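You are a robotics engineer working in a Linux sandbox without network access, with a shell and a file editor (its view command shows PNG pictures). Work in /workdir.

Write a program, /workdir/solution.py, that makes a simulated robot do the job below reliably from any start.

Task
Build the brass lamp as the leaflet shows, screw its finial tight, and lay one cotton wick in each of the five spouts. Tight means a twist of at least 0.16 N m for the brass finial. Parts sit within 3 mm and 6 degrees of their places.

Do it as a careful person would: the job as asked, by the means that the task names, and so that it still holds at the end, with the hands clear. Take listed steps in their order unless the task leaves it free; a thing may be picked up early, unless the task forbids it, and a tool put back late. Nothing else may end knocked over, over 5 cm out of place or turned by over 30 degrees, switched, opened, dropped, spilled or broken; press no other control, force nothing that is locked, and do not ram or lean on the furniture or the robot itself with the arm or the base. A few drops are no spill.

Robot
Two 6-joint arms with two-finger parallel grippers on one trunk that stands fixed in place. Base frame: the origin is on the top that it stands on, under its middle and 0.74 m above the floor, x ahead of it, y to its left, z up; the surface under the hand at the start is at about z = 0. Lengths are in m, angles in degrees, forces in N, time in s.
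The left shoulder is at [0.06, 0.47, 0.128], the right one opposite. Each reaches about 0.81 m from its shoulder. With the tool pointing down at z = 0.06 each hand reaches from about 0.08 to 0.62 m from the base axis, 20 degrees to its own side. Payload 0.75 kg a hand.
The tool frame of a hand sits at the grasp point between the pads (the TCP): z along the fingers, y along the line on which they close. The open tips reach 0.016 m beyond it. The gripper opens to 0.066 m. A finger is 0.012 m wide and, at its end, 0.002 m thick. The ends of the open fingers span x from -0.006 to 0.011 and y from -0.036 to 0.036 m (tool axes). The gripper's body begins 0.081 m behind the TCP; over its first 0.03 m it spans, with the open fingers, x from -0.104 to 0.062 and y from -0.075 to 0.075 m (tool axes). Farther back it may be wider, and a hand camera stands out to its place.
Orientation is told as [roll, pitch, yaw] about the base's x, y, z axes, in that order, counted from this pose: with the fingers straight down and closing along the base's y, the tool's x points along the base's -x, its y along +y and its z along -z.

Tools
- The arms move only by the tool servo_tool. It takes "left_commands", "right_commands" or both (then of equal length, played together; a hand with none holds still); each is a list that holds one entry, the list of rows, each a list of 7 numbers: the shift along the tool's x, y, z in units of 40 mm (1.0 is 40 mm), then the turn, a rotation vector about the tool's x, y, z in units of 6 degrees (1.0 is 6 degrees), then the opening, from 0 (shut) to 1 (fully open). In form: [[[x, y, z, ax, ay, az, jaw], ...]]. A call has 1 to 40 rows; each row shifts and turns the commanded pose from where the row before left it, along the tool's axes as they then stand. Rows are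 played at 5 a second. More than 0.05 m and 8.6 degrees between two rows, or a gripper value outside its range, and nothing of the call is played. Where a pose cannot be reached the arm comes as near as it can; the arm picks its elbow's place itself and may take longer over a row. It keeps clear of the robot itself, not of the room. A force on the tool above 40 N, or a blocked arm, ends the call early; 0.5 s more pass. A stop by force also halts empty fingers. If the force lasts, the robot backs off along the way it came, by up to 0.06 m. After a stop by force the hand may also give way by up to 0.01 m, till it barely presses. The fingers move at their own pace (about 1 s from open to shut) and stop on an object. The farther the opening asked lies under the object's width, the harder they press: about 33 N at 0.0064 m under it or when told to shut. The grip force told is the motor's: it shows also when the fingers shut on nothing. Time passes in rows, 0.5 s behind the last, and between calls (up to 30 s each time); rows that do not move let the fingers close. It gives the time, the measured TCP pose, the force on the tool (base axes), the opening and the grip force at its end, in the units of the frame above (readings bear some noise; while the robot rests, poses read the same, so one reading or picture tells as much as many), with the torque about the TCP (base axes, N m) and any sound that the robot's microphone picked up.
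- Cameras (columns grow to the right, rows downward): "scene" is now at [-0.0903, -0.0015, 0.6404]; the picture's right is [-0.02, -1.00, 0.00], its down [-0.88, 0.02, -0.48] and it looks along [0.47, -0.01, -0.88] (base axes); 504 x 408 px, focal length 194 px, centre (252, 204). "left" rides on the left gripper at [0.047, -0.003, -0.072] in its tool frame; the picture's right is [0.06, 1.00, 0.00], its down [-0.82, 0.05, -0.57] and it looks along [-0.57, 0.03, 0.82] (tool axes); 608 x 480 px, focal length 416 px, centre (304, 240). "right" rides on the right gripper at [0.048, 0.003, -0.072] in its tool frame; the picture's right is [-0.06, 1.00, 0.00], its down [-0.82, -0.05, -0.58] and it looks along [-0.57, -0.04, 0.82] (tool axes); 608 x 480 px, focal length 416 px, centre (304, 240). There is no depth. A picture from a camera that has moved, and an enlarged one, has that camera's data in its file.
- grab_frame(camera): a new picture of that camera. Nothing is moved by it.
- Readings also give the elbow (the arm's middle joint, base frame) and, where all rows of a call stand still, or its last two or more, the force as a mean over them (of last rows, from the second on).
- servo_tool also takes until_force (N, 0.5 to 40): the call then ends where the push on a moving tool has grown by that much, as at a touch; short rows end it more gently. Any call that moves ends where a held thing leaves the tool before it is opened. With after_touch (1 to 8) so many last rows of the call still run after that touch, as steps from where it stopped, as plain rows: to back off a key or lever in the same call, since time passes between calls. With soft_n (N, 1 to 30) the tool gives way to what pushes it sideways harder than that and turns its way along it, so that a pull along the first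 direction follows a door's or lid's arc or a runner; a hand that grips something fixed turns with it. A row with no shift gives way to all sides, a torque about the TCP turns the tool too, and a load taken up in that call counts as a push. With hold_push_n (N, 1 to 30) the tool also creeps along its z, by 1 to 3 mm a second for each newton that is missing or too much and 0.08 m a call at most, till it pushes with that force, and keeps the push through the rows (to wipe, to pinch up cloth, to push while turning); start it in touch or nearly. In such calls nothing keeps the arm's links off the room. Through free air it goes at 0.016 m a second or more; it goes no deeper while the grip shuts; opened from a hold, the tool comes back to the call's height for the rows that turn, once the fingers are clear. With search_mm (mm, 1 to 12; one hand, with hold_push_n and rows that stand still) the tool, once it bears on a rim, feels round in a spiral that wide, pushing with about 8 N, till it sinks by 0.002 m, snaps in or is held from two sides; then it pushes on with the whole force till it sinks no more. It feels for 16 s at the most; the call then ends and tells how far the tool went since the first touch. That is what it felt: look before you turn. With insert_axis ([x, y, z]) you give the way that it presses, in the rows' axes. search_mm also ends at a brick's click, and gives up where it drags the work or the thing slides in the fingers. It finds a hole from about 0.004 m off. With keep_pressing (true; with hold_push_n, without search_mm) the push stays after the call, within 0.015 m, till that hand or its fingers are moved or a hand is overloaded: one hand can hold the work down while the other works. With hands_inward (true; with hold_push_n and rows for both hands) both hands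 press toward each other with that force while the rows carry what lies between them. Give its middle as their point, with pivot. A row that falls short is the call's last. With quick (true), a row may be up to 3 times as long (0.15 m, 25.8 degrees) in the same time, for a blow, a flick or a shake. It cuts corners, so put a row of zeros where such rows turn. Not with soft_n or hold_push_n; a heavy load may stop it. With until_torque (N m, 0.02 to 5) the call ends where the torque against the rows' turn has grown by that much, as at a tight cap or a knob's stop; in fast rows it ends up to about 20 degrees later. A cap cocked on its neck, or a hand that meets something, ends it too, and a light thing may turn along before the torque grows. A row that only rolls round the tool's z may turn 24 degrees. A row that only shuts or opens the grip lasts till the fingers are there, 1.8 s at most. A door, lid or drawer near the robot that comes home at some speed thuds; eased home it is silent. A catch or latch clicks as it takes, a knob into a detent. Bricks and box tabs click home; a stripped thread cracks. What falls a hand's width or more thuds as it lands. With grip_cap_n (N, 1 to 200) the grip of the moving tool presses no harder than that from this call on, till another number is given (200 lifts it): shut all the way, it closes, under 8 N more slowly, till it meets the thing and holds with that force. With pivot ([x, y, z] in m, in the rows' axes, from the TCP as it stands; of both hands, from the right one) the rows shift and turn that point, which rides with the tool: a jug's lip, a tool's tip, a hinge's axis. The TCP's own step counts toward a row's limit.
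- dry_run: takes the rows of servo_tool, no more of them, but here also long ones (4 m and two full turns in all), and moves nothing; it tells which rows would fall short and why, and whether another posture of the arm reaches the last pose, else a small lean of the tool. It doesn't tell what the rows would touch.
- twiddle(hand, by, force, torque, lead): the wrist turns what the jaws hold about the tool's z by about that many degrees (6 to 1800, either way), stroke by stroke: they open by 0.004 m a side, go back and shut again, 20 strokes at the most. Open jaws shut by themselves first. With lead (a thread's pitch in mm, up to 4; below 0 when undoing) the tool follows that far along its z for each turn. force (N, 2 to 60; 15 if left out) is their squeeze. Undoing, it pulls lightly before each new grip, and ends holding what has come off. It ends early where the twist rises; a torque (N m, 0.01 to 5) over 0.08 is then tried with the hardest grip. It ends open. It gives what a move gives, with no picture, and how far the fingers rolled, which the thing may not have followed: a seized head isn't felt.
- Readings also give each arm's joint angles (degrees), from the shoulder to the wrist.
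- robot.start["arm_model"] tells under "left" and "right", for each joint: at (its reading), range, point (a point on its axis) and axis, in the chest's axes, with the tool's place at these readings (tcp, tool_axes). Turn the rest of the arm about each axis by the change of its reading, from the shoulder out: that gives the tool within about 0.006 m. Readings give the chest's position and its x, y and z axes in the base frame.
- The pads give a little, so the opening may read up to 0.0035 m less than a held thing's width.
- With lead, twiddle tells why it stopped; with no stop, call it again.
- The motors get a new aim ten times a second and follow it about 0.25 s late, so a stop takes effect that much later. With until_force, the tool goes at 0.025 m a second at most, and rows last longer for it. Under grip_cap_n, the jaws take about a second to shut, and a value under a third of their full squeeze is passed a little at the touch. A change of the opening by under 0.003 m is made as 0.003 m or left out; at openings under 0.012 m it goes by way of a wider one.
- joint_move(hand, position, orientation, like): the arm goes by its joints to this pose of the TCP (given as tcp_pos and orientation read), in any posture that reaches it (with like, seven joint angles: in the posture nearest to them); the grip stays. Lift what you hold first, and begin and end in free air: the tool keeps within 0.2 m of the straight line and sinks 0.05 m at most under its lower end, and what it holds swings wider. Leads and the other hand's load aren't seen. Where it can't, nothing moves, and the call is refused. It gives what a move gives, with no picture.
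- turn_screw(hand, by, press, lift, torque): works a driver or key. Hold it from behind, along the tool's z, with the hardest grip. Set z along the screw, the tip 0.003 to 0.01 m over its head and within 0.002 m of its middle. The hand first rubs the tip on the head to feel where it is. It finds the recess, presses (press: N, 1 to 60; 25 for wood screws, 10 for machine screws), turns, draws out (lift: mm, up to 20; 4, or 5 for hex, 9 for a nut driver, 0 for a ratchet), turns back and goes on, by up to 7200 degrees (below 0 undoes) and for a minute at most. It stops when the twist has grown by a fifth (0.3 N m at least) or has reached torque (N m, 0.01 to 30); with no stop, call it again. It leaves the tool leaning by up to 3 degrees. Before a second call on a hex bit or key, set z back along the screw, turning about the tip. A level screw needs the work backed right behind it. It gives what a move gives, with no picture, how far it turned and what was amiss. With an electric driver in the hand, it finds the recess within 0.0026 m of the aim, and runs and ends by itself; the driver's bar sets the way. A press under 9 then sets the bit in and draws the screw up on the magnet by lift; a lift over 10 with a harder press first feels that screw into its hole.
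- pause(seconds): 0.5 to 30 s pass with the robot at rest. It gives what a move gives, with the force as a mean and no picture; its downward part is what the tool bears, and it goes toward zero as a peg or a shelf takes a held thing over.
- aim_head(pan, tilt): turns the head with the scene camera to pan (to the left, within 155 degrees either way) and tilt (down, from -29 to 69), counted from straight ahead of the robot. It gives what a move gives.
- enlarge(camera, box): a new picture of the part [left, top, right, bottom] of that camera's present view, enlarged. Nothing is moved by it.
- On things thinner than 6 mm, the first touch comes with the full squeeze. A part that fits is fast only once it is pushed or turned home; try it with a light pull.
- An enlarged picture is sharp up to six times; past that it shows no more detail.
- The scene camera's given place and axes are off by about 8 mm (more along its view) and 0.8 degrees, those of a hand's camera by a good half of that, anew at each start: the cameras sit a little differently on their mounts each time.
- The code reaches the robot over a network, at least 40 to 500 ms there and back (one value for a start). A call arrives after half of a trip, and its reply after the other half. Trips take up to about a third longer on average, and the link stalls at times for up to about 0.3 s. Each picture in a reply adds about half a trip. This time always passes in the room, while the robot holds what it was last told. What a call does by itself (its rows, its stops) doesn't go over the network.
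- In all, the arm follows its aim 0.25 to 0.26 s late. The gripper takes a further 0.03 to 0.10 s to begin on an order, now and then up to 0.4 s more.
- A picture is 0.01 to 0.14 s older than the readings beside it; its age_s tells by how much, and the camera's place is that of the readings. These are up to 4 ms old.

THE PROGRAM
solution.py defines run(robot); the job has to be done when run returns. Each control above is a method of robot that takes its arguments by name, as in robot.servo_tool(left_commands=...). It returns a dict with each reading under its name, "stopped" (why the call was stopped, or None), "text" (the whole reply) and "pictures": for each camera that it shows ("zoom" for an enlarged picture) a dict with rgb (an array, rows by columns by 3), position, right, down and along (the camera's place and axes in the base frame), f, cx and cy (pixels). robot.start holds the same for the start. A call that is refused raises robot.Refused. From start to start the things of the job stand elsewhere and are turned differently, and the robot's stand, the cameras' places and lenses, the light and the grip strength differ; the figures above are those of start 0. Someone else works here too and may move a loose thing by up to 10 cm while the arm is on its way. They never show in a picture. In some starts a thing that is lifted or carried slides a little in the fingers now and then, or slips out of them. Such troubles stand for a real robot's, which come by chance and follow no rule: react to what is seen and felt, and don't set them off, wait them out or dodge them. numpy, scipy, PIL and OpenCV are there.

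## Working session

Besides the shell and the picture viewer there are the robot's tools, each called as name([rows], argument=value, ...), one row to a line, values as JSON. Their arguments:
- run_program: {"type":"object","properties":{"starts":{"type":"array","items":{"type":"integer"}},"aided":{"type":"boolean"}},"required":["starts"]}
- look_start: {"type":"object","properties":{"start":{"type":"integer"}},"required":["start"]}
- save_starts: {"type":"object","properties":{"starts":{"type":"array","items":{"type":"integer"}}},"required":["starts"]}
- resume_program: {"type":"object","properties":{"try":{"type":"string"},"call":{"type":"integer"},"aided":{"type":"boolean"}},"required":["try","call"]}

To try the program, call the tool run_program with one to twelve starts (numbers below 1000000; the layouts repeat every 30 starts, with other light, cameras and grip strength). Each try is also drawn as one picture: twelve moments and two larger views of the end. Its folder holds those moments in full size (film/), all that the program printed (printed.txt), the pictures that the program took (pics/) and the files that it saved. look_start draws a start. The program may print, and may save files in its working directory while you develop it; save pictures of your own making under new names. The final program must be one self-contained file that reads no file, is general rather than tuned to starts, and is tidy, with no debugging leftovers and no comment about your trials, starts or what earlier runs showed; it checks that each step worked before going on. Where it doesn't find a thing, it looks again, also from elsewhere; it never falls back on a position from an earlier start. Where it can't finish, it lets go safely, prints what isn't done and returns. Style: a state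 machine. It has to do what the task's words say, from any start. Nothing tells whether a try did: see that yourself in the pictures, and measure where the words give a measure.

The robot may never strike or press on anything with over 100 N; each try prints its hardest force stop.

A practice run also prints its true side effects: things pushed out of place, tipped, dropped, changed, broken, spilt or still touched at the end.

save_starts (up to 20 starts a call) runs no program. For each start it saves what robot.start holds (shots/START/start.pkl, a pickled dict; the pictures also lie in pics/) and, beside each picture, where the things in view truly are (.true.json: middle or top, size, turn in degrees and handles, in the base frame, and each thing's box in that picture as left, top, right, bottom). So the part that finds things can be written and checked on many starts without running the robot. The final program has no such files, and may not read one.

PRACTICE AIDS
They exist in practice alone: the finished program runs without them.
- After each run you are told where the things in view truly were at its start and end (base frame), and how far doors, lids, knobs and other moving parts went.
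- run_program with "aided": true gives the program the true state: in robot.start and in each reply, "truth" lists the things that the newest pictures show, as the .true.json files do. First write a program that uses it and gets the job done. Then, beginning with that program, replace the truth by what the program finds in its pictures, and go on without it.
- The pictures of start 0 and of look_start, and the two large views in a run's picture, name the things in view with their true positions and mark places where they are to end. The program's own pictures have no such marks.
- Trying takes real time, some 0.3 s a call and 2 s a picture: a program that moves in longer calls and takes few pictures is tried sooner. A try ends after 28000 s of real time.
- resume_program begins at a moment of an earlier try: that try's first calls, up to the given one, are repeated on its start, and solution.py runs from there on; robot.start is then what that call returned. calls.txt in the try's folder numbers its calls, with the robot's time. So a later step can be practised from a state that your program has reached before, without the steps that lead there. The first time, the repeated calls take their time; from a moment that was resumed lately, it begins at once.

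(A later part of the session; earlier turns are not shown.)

run_program(starts=[60,62,63,64,65,66,67,68,70,71,74,75])

```text
start 60: the program ran to its end; ended at 1018 s after 494 calls; force stops 0; side effects: none; picture: runs/021_start60/film.png
truly, at the start (base frame, m): brass lamp foot middle [0.227, -0.022, 0.12], turned 90.0 degrees; brass bell piece middle [0.276, 0.232, 0.028], turned -77.0 degrees; brass large collar middle [0.131, 0.104, 0.018], turned 103.0 degrees; brass vase piece middle [0.304, 0.157, 0.035], turned -146.0 degrees; brass small collar middle [0.112, 0.203, 0.018], turned 90.0 degrees; brass stem bead middle [0.175, 0.256, 0.022], turned -62.0 degrees; brass flared piece middle [0.219, 0.123, 0.025], turned 122.0 degrees; brass top sleeve middle [0.129, -0.064, 0.021], turned 33.0 degrees; brass oil dish middle [0.255, -0.207, 0.025], turned -80.0 degrees; cotton wick middle [0.117, -0.127, 0.023], turned 0.0 degrees; cotton wick middle [0.117, -0.162, 0.023], turned 0.0 degrees; cotton wick middle [0.117, -0.197, 0.023], turned 0.0 degrees; cotton wick middle [0.117, -0.232, 0.023], turned 0.0 degrees; cotton wick middle [0.117, -0.267, 0.023], turned 0.0 degrees; brass finial middle [0.081, 0.006, 0.024], turned -174.0 degrees; brass lamp leaflet middle [0.469, -0.001, 0.133], turned -93.0 degrees
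truly, at the end (base frame, m): brass lamp foot middle [0.228, -0.021, 0.12], turned 90.0 degrees; brass bell piece middle [0.228, -0.021, 0.06], turned -138.0 degrees; brass large collar middle [0.227, -0.021, 0.081], turned 76.0 degrees; brass vase piece middle [0.228, -0.022, 0.109], turned 155.0 degrees; brass flared piece middle [0.227, -0.02, 0.175], turned 111.0 degrees; brass top sleeve middle [0.228, -0.02, 0.209], turned 21.0 degrees; brass oil dish middle [0.23, -0.025, 0.2], turned -58.0 degrees; cotton wick middle [0.232, 0.026, 0.208], turned -94.0 degrees; cotton wick middle [0.271, -0.008, 0.208], turned 13.0 degrees; cotton wick middle [0.184, -0.003, 0.208], turned -23.0 degrees; cotton wick middle [0.252, -0.059, 0.208], turned -58.0 degrees; cotton wick middle [0.199, -0.056, 0.208], turned -130.0 degrees; brass finial middle [0.228, -0.021, 0.249], turned -25.0 degrees; orange t-shirt middle [0.48, -0.451, 0.036], its own corners (two of the hem, then the upper outer ends) [[0.559, -0.447, 0.005], [0.487, -0.455, 0.005], [0.431, -0.353, 0.005], [0.535, -0.528, 0.005]], the middle of its top edge [0.396, -0.428, 0.009], 20% lying open; laundry tub middle [0.483, -0.442, 0.035], turned -90.0 degrees; shallow tiffin tin middle [0.232, -0.722, 0.023], turned 90.0 degrees
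931] held wick 0.97 7 [-0.    0.    0.02]
[448   934]      settle [ 0.29 -0.48  1.97]
[449   935]      settle [ 0.47 -0.64  0.15]
[450   937]      settle [-0.2  -0.87  2.64]
[451   938]      settle [-0.3  -0.78  2.74]
[452   940]      settle [-0.29 -0.65  2.75]
[453   941]      settle [-0.28 -0.45  2.74]
[454   943]      settle [-0.25  0.01  2.33]
[455   944]      settle [-0.02  0.28  2.31]
[456   945]      settle [-0.03  0.29  2.01]
[459   948] STATE choose
[459   948] plan wick lay_wick right 1.38 tilt 85.00 goal [ 10.54 -17.   203.9 ] [  75.   -7.  138.    3.   51. -111.] [ 68.  24.  58.  -8. 102. -56.]
[459   948] STATE pick
[461   954] close look [  0.9  -33.46   0.  ] 179.88
[461   954] close look [0.95 1.59 0.  ] 179.97
[463   958]      settle [-0.41 -0.79 -1.39]
[464   959]      settle [-0.08  0.34  0.62]
[465   961] closed 6.30 6.40 17.80
[466   963] STATE lay_wick
[468   967] dish 0.52 143 [ 1.24 -0.07  2.38] [-0.23 -0.13 -0.34] [-3.7  -0.41 -3.03]
[468   967] held wick 0.66 14 [-0.01 -0.   -0.57]
[469   970]      settle [-0.31  0.2   1.04]
[470   971]      settle [ 0.05 -0.42  1.12]
[471   972]      settle [-0.19  0.24 -0.06]
[474   976] STATE choose
[474   976] plan wick lay_wick right 2.04 tilt 85.00 goal [-12.91 -15.28 203.9 ] [  75.   -6.  138.   -1.   60. -108.] [ 71.  22.  61.  -2. 102.  20.]
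[474   976] STATE pick
[476   981] close look [1.2  1.52 0.  ] 179.85
[478   985]      settle [ 0.17 -0.19 -0.77]
[479   987] closed 5.50 6.40 15.60
[480   989] STATE lay_wick
[482   995] dish 0.65 148 [ 0.1  -0.28  0.05] [ 0.15 -0.31 -0.24] [-2.74 -0.54 -0.44]
[482   995] held wick 0.75 14 [-0.31 -0.01 -0.85]
[483   997]      settle [-0.85 -1.6   2.39]
[484   999]      settle [-0.89  1.34  0.88]
[485  1000]      settle [-0.64 -1.23  0.91]
[486  1002]      settle [ 1.09 -0.4  -0.6 ]
[487  1003]      settle [-0.38  1.16  1.32]
[488  1004]      settle [ 0.05 -0.49  1.15]
[491  1008] STATE choose
[491  1008] STATE inspect
[493  1012] dish 0.94 288 [ 0.38 -0.61 -1.47] [ 0.43 -0.35  0.16] [-2.9  -0.76 -0.63]
[493  1012]   wick score 0.92
[493  1012]   wick score 0.82
[493  1012]   wick score 0.81
[493  1012]   wick score 0.80
[493  1012]   wick score 0.78
[493  1012]   wick off [-0.13  0.2   0.23] 0.20
[493  1012]   wick off [ 0.01 -0.59  1.13] 0.20
[493  1012]   wick off [ 0.01 -0.    1.52] 0.20
[493  1012]   wick off [-0.17  1.9  -0.1 ] 0.35
[493  1012]   wick off [-0.16  0.6  -0.44] 0.35
[493  1012] STATE finish
The lamp is built.
[494  1018] STATE end

start 62: the program ran to its end; ended at 1101 s after 521 calls; force stops 0; side effects: none; picture: runs/021_start62/film.png
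truly, at the start (base frame, m): brass lamp foot middle [0.377, 0.028, 0.12], turned 90.0 degrees; brass bell piece middle [0.443, 0.276, 0.028], turned -45.0 degrees; brass large collar middle [0.253, 0.143, 0.018], turned 75.0 degrees; brass vase piece middle [0.437, 0.163, 0.035], turned 90.0 degrees; brass small collar middle [0.298, 0.264, 0.018], turned 63.0 degrees; brass stem bead middle [0.381, 0.207, 0.022], turned 45.0 degrees; brass flared piece middle [0.358, 0.139, 0.025], turned -171.0 degrees; brass top sleeve middle [0.259, 0.076, 0.021], turned 84.0 degrees; brass oil dish middle [0.405, -0.165, 0.025], turned 98.0 degrees; cotton wick middle [0.267, -0.077, 0.023], turned 0.0 degrees; cotton wick middle [0.267, -0.112, 0.023], turned 0.0 degrees; cotton wick middle [0.267, -0.147, 0.023], turned 0.0 degrees; cotton wick middle [0.267, -0.182, 0.023], turned 0.0 degrees; cotton wick middle [0.267, -0.217, 0.023], turned 0.0 degrees; brass finial middle [0.195, -0.074, 0.015], turned -97.0 degrees; red work board middle [0.352, 0.028, 0.01], turned -90.0 degrees
truly, at the end (base frame, m): brass lamp foot middle [0.376, 0.029, 0.12], turned 90.0 degrees; brass bell piece middle [0.376, 0.029, 0.06], turned -96.0 degrees; brass large collar middle [0.375, 0.029, 0.081], turned 92.0 degrees; brass vase piece middle [0.376, 0.029, 0.109], turned 40.0 degrees; brass small collar middle [0.376, 0.029, 0.137], turned -1.0 degrees; brass top sleeve middle [0.376, 0.029, 0.209], turned 106.0 degrees; brass oil dish middle [0.373, 0.032, 0.2], turned 149.0 degrees; cotton wick middle [0.388, 0.074, 0.208], turned -103.0 degrees; cotton wick middle [0.422, 0.033, 0.208], turned -175.0 degrees; cotton wick middle [0.34, 0.054, 0.208], turned -31.0 degrees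; cotton wick middle [0.396, -0.012, 0.208], turned 112.0 degrees; cotton wick middle [0.342, -0.001, 0.208], turned 41.0 degrees; brass finial middle [0.376, 0.029, 0.249], turned 32.0 degrees; orange t-shirt middle [0.63, -0.401, 0.036], its own corners (two of the hem, then the upper outer ends) [[0.709, -0.396, 0.005], [0.637, -0.405, 0.005], [0.581, -0.303, 0.005], [0.685, -0.478, 0.005]], the middle of its top edge [0.546, -0.378, 0.009], 20% lying open; laundry tub middle [0.633, -0.392, 0.035], turned -90.0 degrees; shallow tiffin tin middle [0.382, -0.672, 0.023], turned 90.0 degrees
n wick lay_wick right 5.20 tilt 65.00 goal [-15.22 -12.98 203.9 ] [ 64.   2. 132. -39.  40.  92.] [62. 33. 45. -8. 88. 21.]
[483  1006] STATE pick
[485  1013] close look [-2.26  1.18  0.  ] 0.24
[487  1018]      settle [-0.9  -1.48 -1.74]
[488  1020]      settle [1.02 2.15 0.57]
[489  1021]      settle [-0.22 -0.32 -0.22]
[490  1024] closed 6.30 6.40 17.30
[491  1026] STATE lay_wick
[493  1030] dish 0.47 149 [-0.66  1.13  0.97] [ 0.34 -0.07  0.27] [-0.04  1.84 -0.9 ]
[493  1030] held wick 0.57 14 [-0.48 -0.01 -0.2 ]
[494  1033]      settle [-1.04 -1.    1.78]
[495  1035]      settle [ 1.27 -0.02 -1.68]
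[496  1036]      settle [-0.41 -0.63 -0.86]
[497  1038]      settle [1.22 0.05 3.09]
[498  1039]      settle [-0.22 -0.41  0.01]
[501  1043] STATE choose
[501  1043] STATE inspect
[504  1054] dish 0.91 289 [ 0.13  0.23 -0.69] [ 0.14 -0.52 -0.07] [0.23 1.84 0.09]
[504  1054]   wick score 0.91
[504  1054]   wick score 0.91
[504  1054]   wick score 0.89
[504  1054]   wick score 0.89
[504  1054]   wick score 0.74
[504  1054]   wick off [-0.06 -0.49  0.63] 0.20
[504  1054]   wick off [-0.16 -1.4  -1.24] 0.35
[504  1054]   wick off [-0.1   1.39  0.36] 0.20
[504  1054]   wick off [-0.08  1.    0.52] 0.20
[504  1054]   wick off [0.01 1.37 1.85] 0.20
[504  1054] STATE choose
[504  1054] plan wick lay_wick left 7.36 tilt 90.00 goal [ 19.94   1.56 203.9 ] [-48.  28.  55.  -6.  78. -52.] [-48.  28.  54.  -7.  78. -52.]
[504  1054] STATE pick
[506  1064] dish 0.77 97 [ 0.28 -0.14 -1.25] [ 0.07 -0.31 -0.21] [0.23 1.84 0.09]
[508  1068]      settle [ 0.54 -0.31 -0.12]
[509  1070] closed 5.70 6.40 16.70
[510  1072] STATE lay_wick
[512  1074] dish 0.64 91 [ 0.18 -0.04 -0.37] [-0.1  -0.11 -0.31] [ 0.41  1.51 -0.9 ]
[512  1074] held wick 0.64 14 [-0.84  0.01  0.03]
[513  1077]      settle [-0.08  1.57  2.19]
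[514  1078]      settle [-0.62  0.94  0.66]
[515  1080]      settle [-0.34  0.45  0.87]
[518  1085] STATE choose
[518  1085] STATE inspect
[520  1092] dish 0.91 288 [-0.17  0.65  0.33] [ 0.14 -0.53 -0.1 ] [ 0.57  1.27 -1.19]
[520  1092]   wick score 0.93
[520  1092]   wick score 0.92
[520  1092]   wick score 0.89
[520  1092]   wick score 0.88
[520  1092]   wick score 0.74
[520  1092]   wick off [-0.16 -1.4  -1.24] 0.35
[520  1092]   wick off [-0.06 -0.49  0.63] 0.20
[520  1092]   wick off [-0.1   1.39  0.36] 0.20
[520  1092]   wick off [-0.08  1.    0.52] 0.20
[520  1092]   wick off [-0.16 -0.79 -0.29] 0.35
[520  1092] STATE finish
The lamp is built.
[521  1101] STATE end

start 63: the program ran to its end; ended at 1117 s after 639 calls; force stops 0; side effects: none; picture: runs/021_start63/film.png
truly, at the start (base frame, m): brass lamp foot middle [0.378, -0.028, 0.12], turned 90.0 degrees; brass bell piece middle [0.406, 0.238, 0.028], turned -166.0 degrees; brass large collar middle [0.202, 0.122, 0.013], turned -88.0 degrees; brass vase piece middle [0.466, 0.12, 0.035], turned 7.0 degrees; brass small collar middle [0.263, 0.24, 0.018], turned -70.0 degrees; brass stem bead middle [0.285, 0.178, 0.022], turned -64.0 degrees; brass flared piece middle [0.376, 0.08, 0.025], turned 10.0 degrees; brass top sleeve middle [0.285, 0.067, 0.021], turned 96.0 degrees; brass oil dish middle [0.405, -0.213, 0.025], turned -80.0 degrees; brass finial middle [0.126, 0.025, 0.012], turned 7.0 degrees; red work board middle [0.353, -0.028, 0.01], turned -90.0 degrees; brass lamp leaflet middle [0.62, -0.04, 0.133], turned -93.0 degrees
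truly, at the end (base frame, m): brass lamp foot middle [0.376, -0.029, 0.12], turned 90.0 degrees; brass bell piece middle [0.377, -0.029, 0.06], turned 143.0 degrees; brass large collar middle [0.377, -0.029, 0.081], turned -16.0 degrees; brass vase piece middle [0.376, -0.028, 0.109], turned -74.0 degrees; brass small collar middle [0.377, -0.029, 0.137], turned -128.0 degrees; brass top sleeve middle [0.376, -0.029, 0.209], turned 13.0 degrees; brass oil dish middle [0.378, -0.033, 0.2], turned -66.0 degrees; cotton wick middle [0.387, 0.015, 0.208], turned -102.0 degrees; cotton wick middle [0.423, -0.026, 0.208], turned -175.0 degrees; cotton wick middle [0.338, -0.006, 0.208], turned -31.0 degrees; cotton wick middle [0.395, -0.07, 0.208], turned 113.0 degrees; cotton wick middle [0.344, -0.06, 0.208], turned 41.0 degrees; brass finial middle [0.376, -0.029, 0.249], turned -139.0 degrees; orange t-shirt middle [0.63, -0.451, 0.036], its own corners (two of the hem, then the upper outer ends) [[0.709, -0.447, 0.005], [0.637, -0.455, 0.005], [0.581, -0.353, 0.005], [0.685, -0.528, 0.005]], the middle of its top edge [0.546, -0.428, 0.009], 20% lying open; laundry tub middle [0.633, -0.442, 0.035], turned -90.0 degrees; shallow tiffin tin middle [0.382, -0.722, 0.023], turned 90.0 degrees
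 pick
[601  1050] dish 0.58 132 [ 0.51 -0.7   1.88] [-0.05 -0.18 -0.18] [ 0.44 -0.83  0.26]
[603  1054]      settle [-0.04  0.62 -1.01]
[604  1055] closed 5.90 6.40 17.10
[605  1056] STATE lay_wick
[607  1057] dish 0.52 132 [ 0.05  0.54 -0.36] [ 0.25 -0.5  -0.  ] [ 0.74 -1.57  2.24]
[607  1057] held wick 0.68 14 [-0.49 -0.02 -2.37]
[608  1060]      settle [ 0.78 -0.07  2.07]
[609  1061]      settle [-0.65 -0.68  2.29]
[610  1062]      settle [-0.44  0.02 -1.15]
[611  1063]      settle [-0.71 -0.48  1.26]
[612  1064]      settle [-0.02 -0.39 -0.83]
[615  1067] STATE choose
[615  1067] STATE inspect
[617  1071] dish 0.94 288 [0.78 1.21 0.18] [ 0.35 -0.56  0.07] [ 0.61 -1.12  1.86]
[617  1071]   wick score 0.94
[617  1071]   wick score 0.89
[617  1071]   wick score 0.89
[617  1071]   wick score 0.87
[617  1071]   wick score 0.74
[617  1071]   wick off [-0.17  1.71 -0.27] 0.35
[617  1071]   wick off [ 0.01 -0.13  2.33] 0.20
[617  1071]   wick off [-0.16 -0.5   0.02] 0.35
[617  1071]   wick off [-0.16 -0.45 -0.92] 0.35
[617  1071]   wick off [-0.11 -0.9   0.34] 0.20
[617  1071] STATE choose
[617  1071] plan wick lay_wick right 4.86 tilt 80.00 goal [  8.06 -18.31 203.9 ] [ 51.  28.  52.  -2.  92. 118.] [ 51.  28.  52.  -2.  92. 119.]
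[617  1071] STATE pick
[620  1082] dish 0.87 125 [-0.63  2.29  0.41] [ 0.28 -0.5  -0.01] [ 0.61 -1.12  1.86]
[622  1085]      settle [ 0.6  -0.29  1.47]
[623  1086]      settle [ 0.49 -0.02  0.46]
[624  1088] closed 5.90 6.40 18.70
[625  1089] STATE lay_wick
[627  1090] dish 0.85 124 [ 0.05  0.18 -0.06] [ 0.21 -0.3   0.02] [-0.2   1.07  2.22]
[627  1090] held wick 0.71 14 [-0.55  0.02  0.1 ]
[628  1092]      settle [-1.89  1.42  2.8 ]
[629  1094]      settle [ 0.17 -1.16 -3.86]
[630  1095]      settle [-0.31 -0.3   3.54]
[631  1096]      settle [-0.56  0.24 -1.31]
[632  1097]      settle [ 0.42 -0.19  2.84]
[633  1098]      settle [-0.18  0.45  0.24]
[636  1101] STATE choose
[636  1101] STATE inspect
[638  1110] dish 0.95 287 [ 1.34 -1.36 -0.31] [ 0.36 -0.56  0.04] [-0.24  1.18  2.11]
[638  1110]   wick score 0.94
[638  1110]   wick score 0.90
[638  1110]   wick score 0.88
[638  1110]   wick score 0.85
[638  1110]   wick score 0.73
[638  1110]   wick off [-0.17  1.71 -0.27] 0.35
[638  1110]   wick off [-0.16  0.31 -0.47] 0.35
[638  1110]   wick off [-0.16 -0.5   0.02] 0.35
[638  1110]   wick off [-0.16 -0.45 -0.92] 0.35
[638  1110]   wick off [-0.11 -0.9   0.34] 0.20
[638  1110] STATE finish
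The lamp is built.
[639  1117] STATE end

start 64: the program ran to its end; ended at 970 s after 477 calls; force stops 0; side effects: none; picture: runs/021_start64/film.png
truly, at the start (base frame, m): brass lamp foot middle [0.277, 0.078, 0.12], turned 90.0 degrees; brass bell piece middle [0.337, 0.303, 0.028], turned 90.0 degrees; brass large collar middle [0.128, 0.204, 0.018], turned 45.0 degrees; brass vase piece middle [0.373, 0.208, 0.035], turned 90.0 degrees; brass small collar middle [0.235, 0.3, 0.018], turned 161.0 degrees; brass stem bead middle [0.164, 0.352, 0.022], turned -172.0 degrees; brass flared piece middle [0.252, 0.216, 0.025], turned 90.0 degrees; brass top sleeve middle [0.097, 0.038, 0.009], turned -165.0 degrees; brass oil dish middle [0.305, -0.106, 0.025], turned -80.0 degrees; cotton wick middle [0.167, -0.097, 0.023], turned 0.0 degrees; cotton wick middle [0.167, -0.132, 0.023], turned 0.0 degrees; cotton wick middle [0.167, -0.167, 0.023], turned 0.0 degrees; brass finial middle [0.095, 0.153, 0.015], turned 75.0 degrees; brass lamp leaflet middle [0.516, 0.166, 0.133], turned -87.0 degrees; red work board middle [0.252, 0.078, 0.01], turned -90.0 degrees; orange t-shirt middle [0.53, -0.351, 0.036], its own corners (two of the hem, then the upper outer ends) [[0.609, -0.347, 0.005], [0.537, -0.355, 0.005], [0.481, -0.253, 0.005], [0.585, -0.428, 0.005]], the middle of its top edge [0.446, -0.328, 0.009], 20% lying open
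truly, at the end (base frame, m): brass lamp foot middle [0.278, 0.078, 0.12], turned 90.0 degrees; brass bell piece middle [0.277, 0.077, 0.06], turned 51.0 degrees; brass large collar middle [0.277, 0.078, 0.081], turned 35.0 degrees; brass vase piece middle [0.277, 0.077, 0.109], turned 70.0 degrees; brass small collar middle [0.277, 0.078, 0.137], turned 120.0 degrees; brass top sleeve middle [0.278, 0.077, 0.209], turned 15.0 degrees; brass oil dish middle [0.282, 0.076, 0.2], turned -26.0 degrees; cotton wick middle [0.311, 0.113, 0.208], turned 46.0 degrees; cotton wick middle [0.258, 0.118, 0.208], turned -62.0 degrees; cotton wick middle [0.32, 0.059, 0.208], turned -26.0 degrees; cotton wick middle [0.234, 0.07, 0.208], turned 10.0 degrees; cotton wick middle [0.273, 0.032, 0.208], turned -99.0 degrees; brass finial middle [0.278, 0.078, 0.249], turned -112.0 degrees; orange t-shirt middle [0.53, -0.351, 0.036], its own corners (two of the hem, then the upper outer ends) [[0.609, -0.347, 0.005], [0.537, -0.355, 0.005], [0.481, -0.253, 0.005], [0.585, -0.428, 0.005]], the middle of its top edge [0.446, -0.328, 0.009], 20% lying open; laundry tub middle [0.533, -0.342, 0.035], turned -90.0 degrees; brass lamp leaflet middle [0.516, 0.166, 0.133], turned -87.0 degrees
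99] STATE inspect
[444   909] dish 0.95 284 [-0.67  0.28  0.39] [ 0.24 -0.33  0.02] [ 0.17  1.01 -1.02]
[444   909]   wick score 0.93
[444   909]   wick score 0.86
[444   909]   wick score 0.85
[444   909]   wick score 0.84
[444   909]   wick score 0.83
[444   909]   wick off [ 0.03 -0.89  3.7 ] 0.76
[444   909]   wick off [-0.06  0.49  0.63] 0.20
[444   909]   wick off [0.02 1.36 3.55] 0.76
[444   909]   wick off [ 0.01 -0.27  2.03] 0.20
[444   909]   wick off [-0.16  0.5   0.02] 0.35
[444   909] STATE choose
[444   909] plan wick lay_wick left 2.90 tilt 80.00 goal [ -9.35  17.68 203.9 ] [-60.  11.  77.  -0.  95.   5.] [-60.  11.  76.  -0.  94.   4.]
[444   909] STATE pick
[446   916] dish 0.74 128 [-0.96  0.95  1.01] [-0.01  0.24  0.11] [ 0.17  1.01 -1.02]
[448   920]      settle [ 0.18  0.51 -1.14]
[449   921]      settle [-0.8  -0.2  -0.83]
[450   923] closed 6.10 6.40 25.50
[451   924] STATE lay_wick
[452   924] dish 0.72 115 [ 0.12 -0.08 -1.05] [ 0.4   0.47 -1.52] [-0.79  1.92  0.07]
[452   924] held wick 0.98 7 [ 0.01 -0.   -0.35]
[453   927]      settle [-0.46 -0.19  2.14]
[454   928]      settle [ 0.8  -0.7   0.02]
[455   930]      settle [-0.28  0.63  2.62]
[456   931]      settle [-0.23 -0.3  -0.59]
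[459   935] STATE choose
[459   935] plan wick lay_wick left 3.02 tilt 90.00 goal [ -2.83 -19.8  203.9 ] [-60.  20.  64.  -7.  89.  40.] [-60.  20.  64.  -6.  90.  40.]
[459   935] STATE pick
[461   939] dish 0.97 104 [-0.47 -0.47  0.02] [ 0.52 -0.28 -0.  ] [ 0.58  2.24 -0.53]
[463   944]      settle [ 0.99  0.32 -0.44]
[464   945] closed 6.10 6.40 17.50
[465   947] STATE lay_wick
[467   948] dish 0.91 100 [0.19 0.33 0.58] [ 0.48 -0.36  0.2 ] [ 0.01  1.6  -0.97]
[467   948] held wick 0.00 7 [0. 0. 0.]
[468   951]      settle [-1.46 -0.38  2.12]
[469   952]      settle [-0.76  0.14 -1.63]
[470   953]      settle [0.26 0.28 1.51]
[471   955]      settle [ 0.64 -0.33 -0.32]
[474   958] STATE choose
[474   958] STATE inspect
[476   962] dish 0.95 284 [-0.58 -0.63  0.15] [ 0.24 -0.32  0.13] [ 0.24  1.73 -0.81]
[476   962]   wick score 0.92
[476   962]   wick score 0.87
[476   962]   wick score 0.85
[476   962]   wick score 0.84
[476   962]   wick score 0.83
[476   962]   wick off [-0.16 -1.4  -1.24] 0.35
[476   962]   wick off [-0.02  1.55  0.83] 1.49
[476   962]   wick off [-0.06  0.49  0.63] 0.20
[476   962]   wick off [-0.16  0.5   0.02] 0.35
[476   962]   wick off [0.01 0.02 1.62] 0.20
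[476   962] STATE finish
The lamp is built.
[477   970] STATE end

start 65: the program ran to its end; ended at 990 s after 527 calls; force stops 0; side effects: none; picture: runs/021_start65/film.png
truly, at the start (base frame, m): brass lamp foot middle [0.377, -0.022, 0.12], turned 90.0 degrees; brass bell piece middle [0.448, 0.244, 0.028], turned 155.0 degrees; brass large collar middle [0.262, 0.118, 0.018], turned 90.0 degrees; brass vase piece middle [0.468, 0.081, 0.035], turned -171.0 degrees; brass small collar middle [0.226, 0.228, 0.018], turned -101.0 degrees; brass stem bead middle [0.345, 0.22, 0.022], turned 80.0 degrees; brass flared piece middle [0.393, 0.089, 0.025], turned 35.0 degrees; brass top sleeve middle [0.275, -0.002, 0.021], turned 81.0 degrees; brass oil dish middle [0.427, -0.176, 0.025], turned -179.0 degrees; cotton wick middle [0.267, -0.197, 0.023], turned 0.0 degrees; cotton wick middle [0.267, -0.232, 0.023], turned 0.0 degrees; cotton wick middle [0.267, -0.267, 0.023], turned 0.0 degrees; brass finial middle [0.197, 0.041, 0.015], turned -121.0 degrees; red work board middle [0.352, -0.022, 0.01], turned -90.0 degrees; brass lamp leaflet middle [0.611, -0.018, 0.133], turned -90.0 degrees
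truly, at the end (base frame, m): brass lamp foot middle [0.376, -0.023, 0.12], turned 90.0 degrees; brass bell piece middle [0.376, -0.024, 0.06], turned 100.0 degrees; brass large collar middle [0.377, -0.023, 0.081], turned 129.0 degrees; brass vase piece middle [0.376, -0.024, 0.109], turned 170.0 degrees; brass small collar middle [0.376, -0.023, 0.137], turned -161.0 degrees; brass top sleeve middle [0.376, -0.023, 0.209], turned 131.0 degrees; brass oil dish middle [0.372, -0.024, 0.2], turned -161.0 degrees; cotton wick middle [0.401, 0.015, 0.208], turned -126.0 degrees; cotton wick middle [0.419, -0.037, 0.208], turned -18.0 degrees; cotton wick middle [0.35, 0.015, 0.208], turned -53.0 degrees; cotton wick middle [0.376, -0.068, 0.208], turned 91.0 degrees; cotton wick middle [0.332, -0.036, 0.208], turned 19.0 degrees; brass finial middle [0.376, -0.023, 0.249], turned 1.0 degrees; orange t-shirt middle [0.63, -0.451, 0.036], its own corners (two of the hem, then the upper outer ends) [[0.709, -0.447, 0.005], [0.637, -0.455, 0.005], [0.581, -0.353, 0.005], [0.685, -0.528, 0.005]], the middle of its top edge [0.546, -0.428, 0.009], 20% lying open; laundry tub middle [0.633, -0.442, 0.035], turned -90.0 degrees; shallow tiffin tin middle [0.382, -0.722, 0.023], turned 90.0 degrees
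.63 89 [ 0.93 -0.19  0.03] [-0.02 -0.12  0.22] [-0.41 -1.19 -0.65]
[478   899] held wick 0.50 14 [-0.   -0.    0.16]
[479   902]      settle [-0.1   0.92  1.63]
[480   903]      settle [-0.08  0.25  3.32]
[481   904]      settle [-1.41  0.36  1.82]
[482   906]      settle [-1.    0.55  1.12]
[483   908]      settle [-1.    0.65  1.12]
[484   909]      settle [-1.02  0.73  1.1 ]
[485   910]      settle [-0.82  0.45  0.87]
[488   914] STATE choose
[488   914] plan wick lay_wick right 2.22 tilt 75.00 goal [  0.39 -20.   203.9 ] [ 56.   1. 130. -19.  43.  68.] [ 54.  26.  55.  -4.  90. -41.]
[488   914] STATE pick
[490   921] close look [-0.1  -1.29  0.  ] 0.52
[492   924]      settle [-0.32 -1.26 -1.11]
[493   926]      settle [-0.02 -0.41  0.14]
[494   928] closed 6.20 6.40 16.90
[495   929] STATE lay_wick
[497   934] dish 0.64 130 [-0.06 -0.31  0.55] [ 0.09 -0.02 -0.09] [ 0.34 -1.48 -0.69]
[497   934] held wick 0.90 14 [-0.22  0.01 -1.16]
[498   937]      settle [-1.61  0.    1.94]
[499   938]      settle [1.03 2.44 0.88]
[500   939]      settle [ 0.14  0.23 -1.18]
[501   940]      settle [-0.17 -1.17  0.41]
[502   942]      settle [-0.27 -1.25  0.51]
[503   943]      settle [-0.25  0.76  0.73]
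[506   946] STATE choose
[506   946] plan wick lay_wick right 2.06 tilt 75.00 goal [-18.9   -6.55 203.9 ] [ 51.  -4. 136. -18.  41.  64.] [55. 26. 55.  5. 90. 38.]
[506   946] STATE pick
[508   951] close look [-0.13 -1.18  0.  ] 0.68
[510   954]      settle [ 0.81 -0.08 -1.15]
[511   956]      settle [0.37 0.37 1.44]
[512   957]      settle [-0.62 -0.16 -0.31]
[513   958] closed 6.00 6.40 25.30
[514   960] STATE lay_wick
[516   964] dish 0.42 124 [-0.21  0.07 -0.57] [ 0.13 -0.16  0.03] [ 0.2  -1.82 -0.21]
[516   964] held wick 0.85 14 [ 0.04 -0.   -0.31]
[517   967]      settle [-0.1  -0.65  0.68]
[518   968]      settle [-0.1   0.94  1.18]
[519   969]      settle [-0.21  0.48  0.26]
[522   973] STATE choose
[522   973] STATE inspect
[525   981] dish 0.93 288 [-0.26  0.13 -0.02] [ 0.27 -0.61  0.14] [-0.06 -1.82 -0.93]
[525   981]   wick score 0.93
[525   981]   wick score 0.91
[525   981]   wick score 0.88
[525   981]   wick score 0.87
[525   981]   wick score 0.76
[525   981]   wick off [-0.16 -0.35 -0.13] 0.35
[525   981]   wick off [-0.08 -1.5   0.52] 0.20
[525   981]   wick off [-0.02 -1.54  0.83] 0.20
[525   981]   wick off [-0.11  1.6   0.3 ] 0.20
[525   981]   wick off [-0.16 -1.09 -0.7 ] 0.35
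[525   981] STATE finish
The lamp is built.
[527   990] STATE end

start 66: the program ran to its end; ended at 1007 s after 491 calls; force stops 0; side effects: none; picture: runs/021_start66/film.png
truly, at the start (base frame, m): brass lamp foot middle [0.277, 0.078, 0.12], turned 90.0 degrees; brass bell piece middle [0.31, 0.326, 0.028], turned -103.0 degrees; brass large collar middle [0.153, 0.146, 0.018], turned -88.0 degrees; brass vase piece middle [0.37, 0.224, 0.035], turned -25.0 degrees; brass small collar middle [0.18, 0.229, 0.018], turned -21.0 degrees; brass stem bead middle [0.122, 0.329, 0.022], turned 103.0 degrees; brass flared piece middle [0.252, 0.216, 0.025], turned 90.0 degrees; brass top sleeve middle [0.097, 0.18, 0.009], turned 126.0 degrees; brass oil dish middle [0.305, -0.106, 0.025], turned -80.0 degrees; cotton wick middle [0.167, -0.062, 0.023], turned 0.0 degrees; cotton wick middle [0.167, -0.097, 0.023], turned 0.0 degrees; cotton wick middle [0.167, -0.167, 0.023], turned 0.0 degrees; brass finial middle [0.165, 0.023, 0.024], turned -153.0 degrees; brass lamp leaflet middle [0.53, 0.066, 0.133], turned -90.0 degrees; red work board middle [0.252, 0.078, 0.01], turned -90.0 degrees; orange t-shirt middle [0.53, -0.351, 0.036], its own corners (two of the hem, then the upper outer ends) [[0.609, -0.347, 0.005], [0.537, -0.355, 0.005], [0.481, -0.253, 0.005], [0.585, -0.428, 0.005]], the middle of its top edge [0.446, -0.328, 0.009], 20% lying open
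truly, at the end (base frame, m): brass lamp foot middle [0.278, 0.078, 0.12], turned 90.0 degrees; brass bell piece middle [0.278, 0.078, 0.06], turned -125.0 degrees; brass large collar middle [0.278, 0.079, 0.081], turned -69.0 degrees; brass vase piece middle [0.278, 0.079, 0.109], turned -58.0 degrees; brass top sleeve middle [0.278, 0.079, 0.209], turned 146.0 degrees; brass oil dish middle [0.282, 0.077, 0.2], turned -17.0 degrees; cotton wick middle [0.305, 0.116, 0.208], turned 56.0 degrees; cotton wick middle [0.252, 0.116, 0.208], turned -51.0 degrees; cotton wick middle [0.323, 0.067, 0.208], turned -18.0 degrees; cotton wick middle [0.234, 0.064, 0.208], turned 19.0 degrees; cotton wick middle [0.279, 0.032, 0.208], turned 91.0 degrees; brass finial middle [0.278, 0.078, 0.249], turned -150.0 degrees; orange t-shirt middle [0.53, -0.351, 0.036], its own corners (two of the hem, then the upper outer ends) [[0.609, -0.347, 0.005], [0.537, -0.355, 0.005], [0.481, -0.253, 0.005], [0.585, -0.428, 0.005]], the middle of its top edge [0.446, -0.328, 0.009], 20% lying open; laundry tub middle [0.533, -0.342, 0.035], turned -90.0 degrees; shallow tiffin tin middle [0.282, -0.622, 0.023], turned 90.0 degrees; shallow tiffin tin middle [0.137, -0.622, 0.023], turned 90.0 degrees
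 203.9 ] [ 85.   4. 128. -31.  49. 107.] [ 64.  32.  45.   9.  88. -27.]
[450   916] STATE pick
[452   921] close look [-0.87 -1.05  0.  ] 0.25
[454   926]      settle [-0.23 -0.25  0.02]
[455   928] closed 6.30 6.40 18.80
[456   929] STATE lay_wick
[459   938] dish 0.66 128 [ 0.61 -0.06  1.35] [ 0.02 -0.2  -0.12] [0.02 0.   0.  ]
[459   938] held wick 0.76 14 [ 0.02  0.   -0.12]
[460   941]      settle [-0.11 -0.89  3.8 ]
[461   942]      settle [-0.74 -0.98 -3.32]
[462   944]      settle [ 0.11 -0.63 -0.72]
[463   945]      settle [-0.   -0.27  1.16]
[464   946]      settle [-0.18 -0.27  1.36]
[465   948]      settle [-1.01 -0.26  1.9 ]
[466   949]      settle [-0.4   0.06 -0.18]
[469   952] STATE choose
[469   952] STATE inspect
[472   963] dish 0.93 285 [ 0.45  0.67 -1.16] [ 0.05 -0.3   0.11] [0.48 0.37 0.81]
[472   963]   wick score 0.90
[472   963]   wick score 0.90
[472   963]   wick score 0.88
[472   963]   wick score 0.87
[472   963]   wick score 0.80
[472   963]   wick off [-0.02 -1.55  0.83] 1.49
[472   963]   wick off [-0.2   1.94 -1.66] 1.52
[472   963]   wick off [-0.02 -0.04  0.81] 0.20
[472   963]   wick off [-0.06 -0.5   0.63] 1.49
[472   963]   wick off [ 0.01 -1.    1.01] 0.20
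[472   963] STATE choose
[472   963] plan wick lay_wick left 1.53 tilt 90.00 goal [ 19.19  -5.64 203.9 ] [-59.  18.  67.   4.  88. -38.] [-59.  19.  67.   4.  88. -40.]
[472   963] STATE pick
[474   972] dish 0.84 120 [-0.09  0.29 -1.52] [-0.13 -0.26 -0.03] [0.48 0.37 0.81]
[476   976]      settle [-0.84  0.37 -1.24]
[477   977]      settle [-0.51 -0.03 -0.74]
[478   979] closed 6.10 6.40 21.20
[479   981] STATE lay_wick
[481   982] dish 0.84 107 [ 0.27  0.04 -0.18] [ 0.13 -0.26  0.24] [ 0.29  0.68 -0.49]
[481   982] held wick 0.22 7 [-0.01 -0.    0.32]
[482   985]      settle [-0.7   0.79  3.62]
[483   986]      settle [ 0.17  1.28 -0.09]
[484   988]      settle [ 0.33  0.62 -0.1 ]
[487   991] STATE choose
[487   991] STATE inspect
[490   999] dish 0.93 283 [ 0.48  0.09 -0.18] [ 0.09 -0.33  0.05] [ 0.52  0.86 -0.5 ]
[490   999]   wick score 0.91
[490   999]   wick score 0.91
[490   999]   wick score 0.85
[490   999]   wick score 0.84
[490   999]   wick score 0.83
[490   999]   wick off [-0.02 -0.04  0.81] 0.20
[490   999]   wick off [-0.02 -1.55  0.83] 1.49
[490   999]   wick off [-0.14  2.01  0.16] 1.49
[490   999]   wick off [ 0.01 -0.5   1.01] 0.20
[490   999]   wick off [-0.13 -0.21  0.23] 1.49
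[490   999] STATE finish
The lamp is built.
[491  1007] STATE end

start 67: the program ran to its end; ended at 1012 s after 557 calls; force stops 0; side effects: none; picture: runs/021_start67/film.png
truly, at the start (base frame, m): brass lamp foot middle [0.377, 0.078, 0.12], turned 90.0 degrees; brass bell piece middle [0.411, 0.333, 0.028], turned -175.0 degrees; brass large collar middle [0.262, 0.218, 0.018], turned 90.0 degrees; brass vase piece middle [0.437, 0.25, 0.035], turned 69.0 degrees; brass small collar middle [0.301, 0.317, 0.018], turned 102.0 degrees; brass stem bead middle [0.352, 0.303, 0.022], turned 90.0 degrees; brass flared piece middle [0.368, 0.204, 0.025], turned -73.0 degrees; brass top sleeve middle [0.179, 0.192, 0.009], turned 99.0 degrees; brass oil dish middle [0.405, -0.106, 0.025], turned -80.0 degrees; cotton wick middle [0.267, -0.027, 0.023], turned 0.0 degrees; cotton wick middle [0.267, -0.062, 0.023], turned 0.0 degrees; cotton wick middle [0.267, -0.097, 0.023], turned 0.0 degrees; cotton wick middle [0.267, -0.132, 0.023], turned 0.0 degrees; cotton wick middle [0.267, -0.167, 0.023], turned 0.0 degrees; brass finial middle [0.252, 0.006, 0.024], turned 93.0 degrees; red work board middle [0.352, 0.078, 0.01], turned -90.0 degrees
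truly, at the end (base frame, m): brass lamp foot middle [0.38, 0.077, 0.12], turned 90.0 degrees; brass bell piece middle [0.38, 0.077, 0.06], turned 156.0 degrees; brass large collar middle [0.379, 0.077, 0.081], turned 66.0 degrees; brass vase piece middle [0.379, 0.077, 0.109], turned 23.0 degrees; brass small collar middle [0.379, 0.077, 0.137], turned 62.0 degrees; brass top sleeve middle [0.379, 0.077, 0.209], turned 115.0 degrees; brass oil dish middle [0.384, 0.076, 0.2], turned -13.0 degrees; cotton wick middle [0.402, 0.116, 0.208], turned 59.0 degrees; cotton wick middle [0.349, 0.111, 0.208], turned 131.0 degrees; cotton wick middle [0.425, 0.066, 0.208], turned -12.0 degrees; cotton wick middle [0.338, 0.06, 0.208], turned 23.0 degrees; cotton wick middle [0.385, 0.032, 0.208], turned -85.0 degrees; brass finial middle [0.38, 0.077, 0.249], turned 0.0 degrees; shallow tiffin tin middle [0.382, -0.622, 0.023], turned 90.0 degrees; orange t-shirt middle [0.63, -0.351, 0.036], its own corners (two of the hem, then the upper outer ends) [[0.709, -0.346, 0.005], [0.637, -0.355, 0.005], [0.581, -0.253, 0.005], [0.685, -0.428, 0.005]], the middle of its top edge [0.546, -0.328, 0.009], 20% lying open; laundry tub middle [0.633, -0.342, 0.035], turned -90.0 degrees
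61  0.33  0.17] [ 0.03 -0.1  -0.1 ]
[523   947] STATE choose
[523   947] STATE inspect
[525   955] dish 0.94 288 [-0.69 -0.62 -0.69] [ 0.08 -0.68 -0.3 ] [-1.05 -1.89  0.  ]
[525   955]   wick score 0.93
[525   955]   wick score 0.92
[525   955]   wick score 0.92
[525   955]   wick score 0.92
[525   955]   wick score 0.75
[525   955]   wick off [-0.16 -0.35 -0.13] 0.35
[525   955]   wick off [-0.17  1.71 -0.25] 0.35
[525   955]   wick off [ 0.03 -0.    3.54] 0.76
[525   955]   wick off [ 0.03 -2.41  3.24] 13.30
[525   955]   wick off [ 0.01 -0.79  1.03] 0.20
[525   955] STATE choose
[525   955] plan wick lay_wick left 4.06 tilt 80.00 goal [ 10.01  17.31 203.9 ] [-48.  23.  60.   6.  90.  63.] [-48.  21.  63.   3.  87.  77.]
[525   955] STATE pick
[527   961] dish 0.78 129 [-0.19  0.09  0.16] [ 0.1  -0.07 -0.12] [-1.05 -1.89  0.  ]
[529   964]      settle [-0.52 -0.25 -0.57]
[530   966] closed 5.90 6.40 23.10
[531   968] STATE lay_wick
[533   969] dish 0.75 108 [-0.27 -0.04 -0.24] [ 0.06 -0.09 -0.17] [-1.18 -1.88  0.27]
[533   969] held wick 0.99 7 [-0.03  0.    1.17]
[534   972]      settle [ 0.26 -0.41  2.5 ]
[535   973]      settle [ 0.53 -0.36  0.89]
[536   974]      settle [ 0.84 -0.39  0.99]
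[537   976]      settle [-0.43  1.2   0.76]
[538   977]      settle [-0.76 -0.52 -0.31]
[541   980] STATE choose
[541   980] plan wick lay_wick left 2.99 tilt 75.00 goal [-13.37  14.87 203.9 ] [-51.  19.  66.   0.  92.   0.] [-51.  19.  65.   0.  91.   0.]
[541   980] STATE pick
[543   984] dish 0.77 122 [0.24 0.7  0.08] [ 0.12 -0.12  0.4 ] [-1.37 -2.01  0.1 ]
[545   988]      settle [ 0.14 -0.23  0.7 ]
[546   990] closed 6.30 6.40 17.50
[547   992] STATE lay_wick
[549   993] dish 0.69 113 [ 0.22  0.55 -0.43] [ 0.5  -0.17  0.41] [-1.42 -1.59  0.19]
[549   993] held wick 0.62 7 [-0.07  0.    2.29]
[550   995]      settle [ 0.59 -0.63  1.33]
[551   997]      settle [ 0.59 -0.57  0.23]
[554  1000] STATE choose
[554  1000] STATE inspect
[556  1005] dish 0.94 288 [-0.37 -0.92 -0.67] [ 0.12 -0.71 -0.28] [-1.51 -1.44 -0.03]
[556  1005]   wick score 0.93
[556  1005]   wick score 0.93
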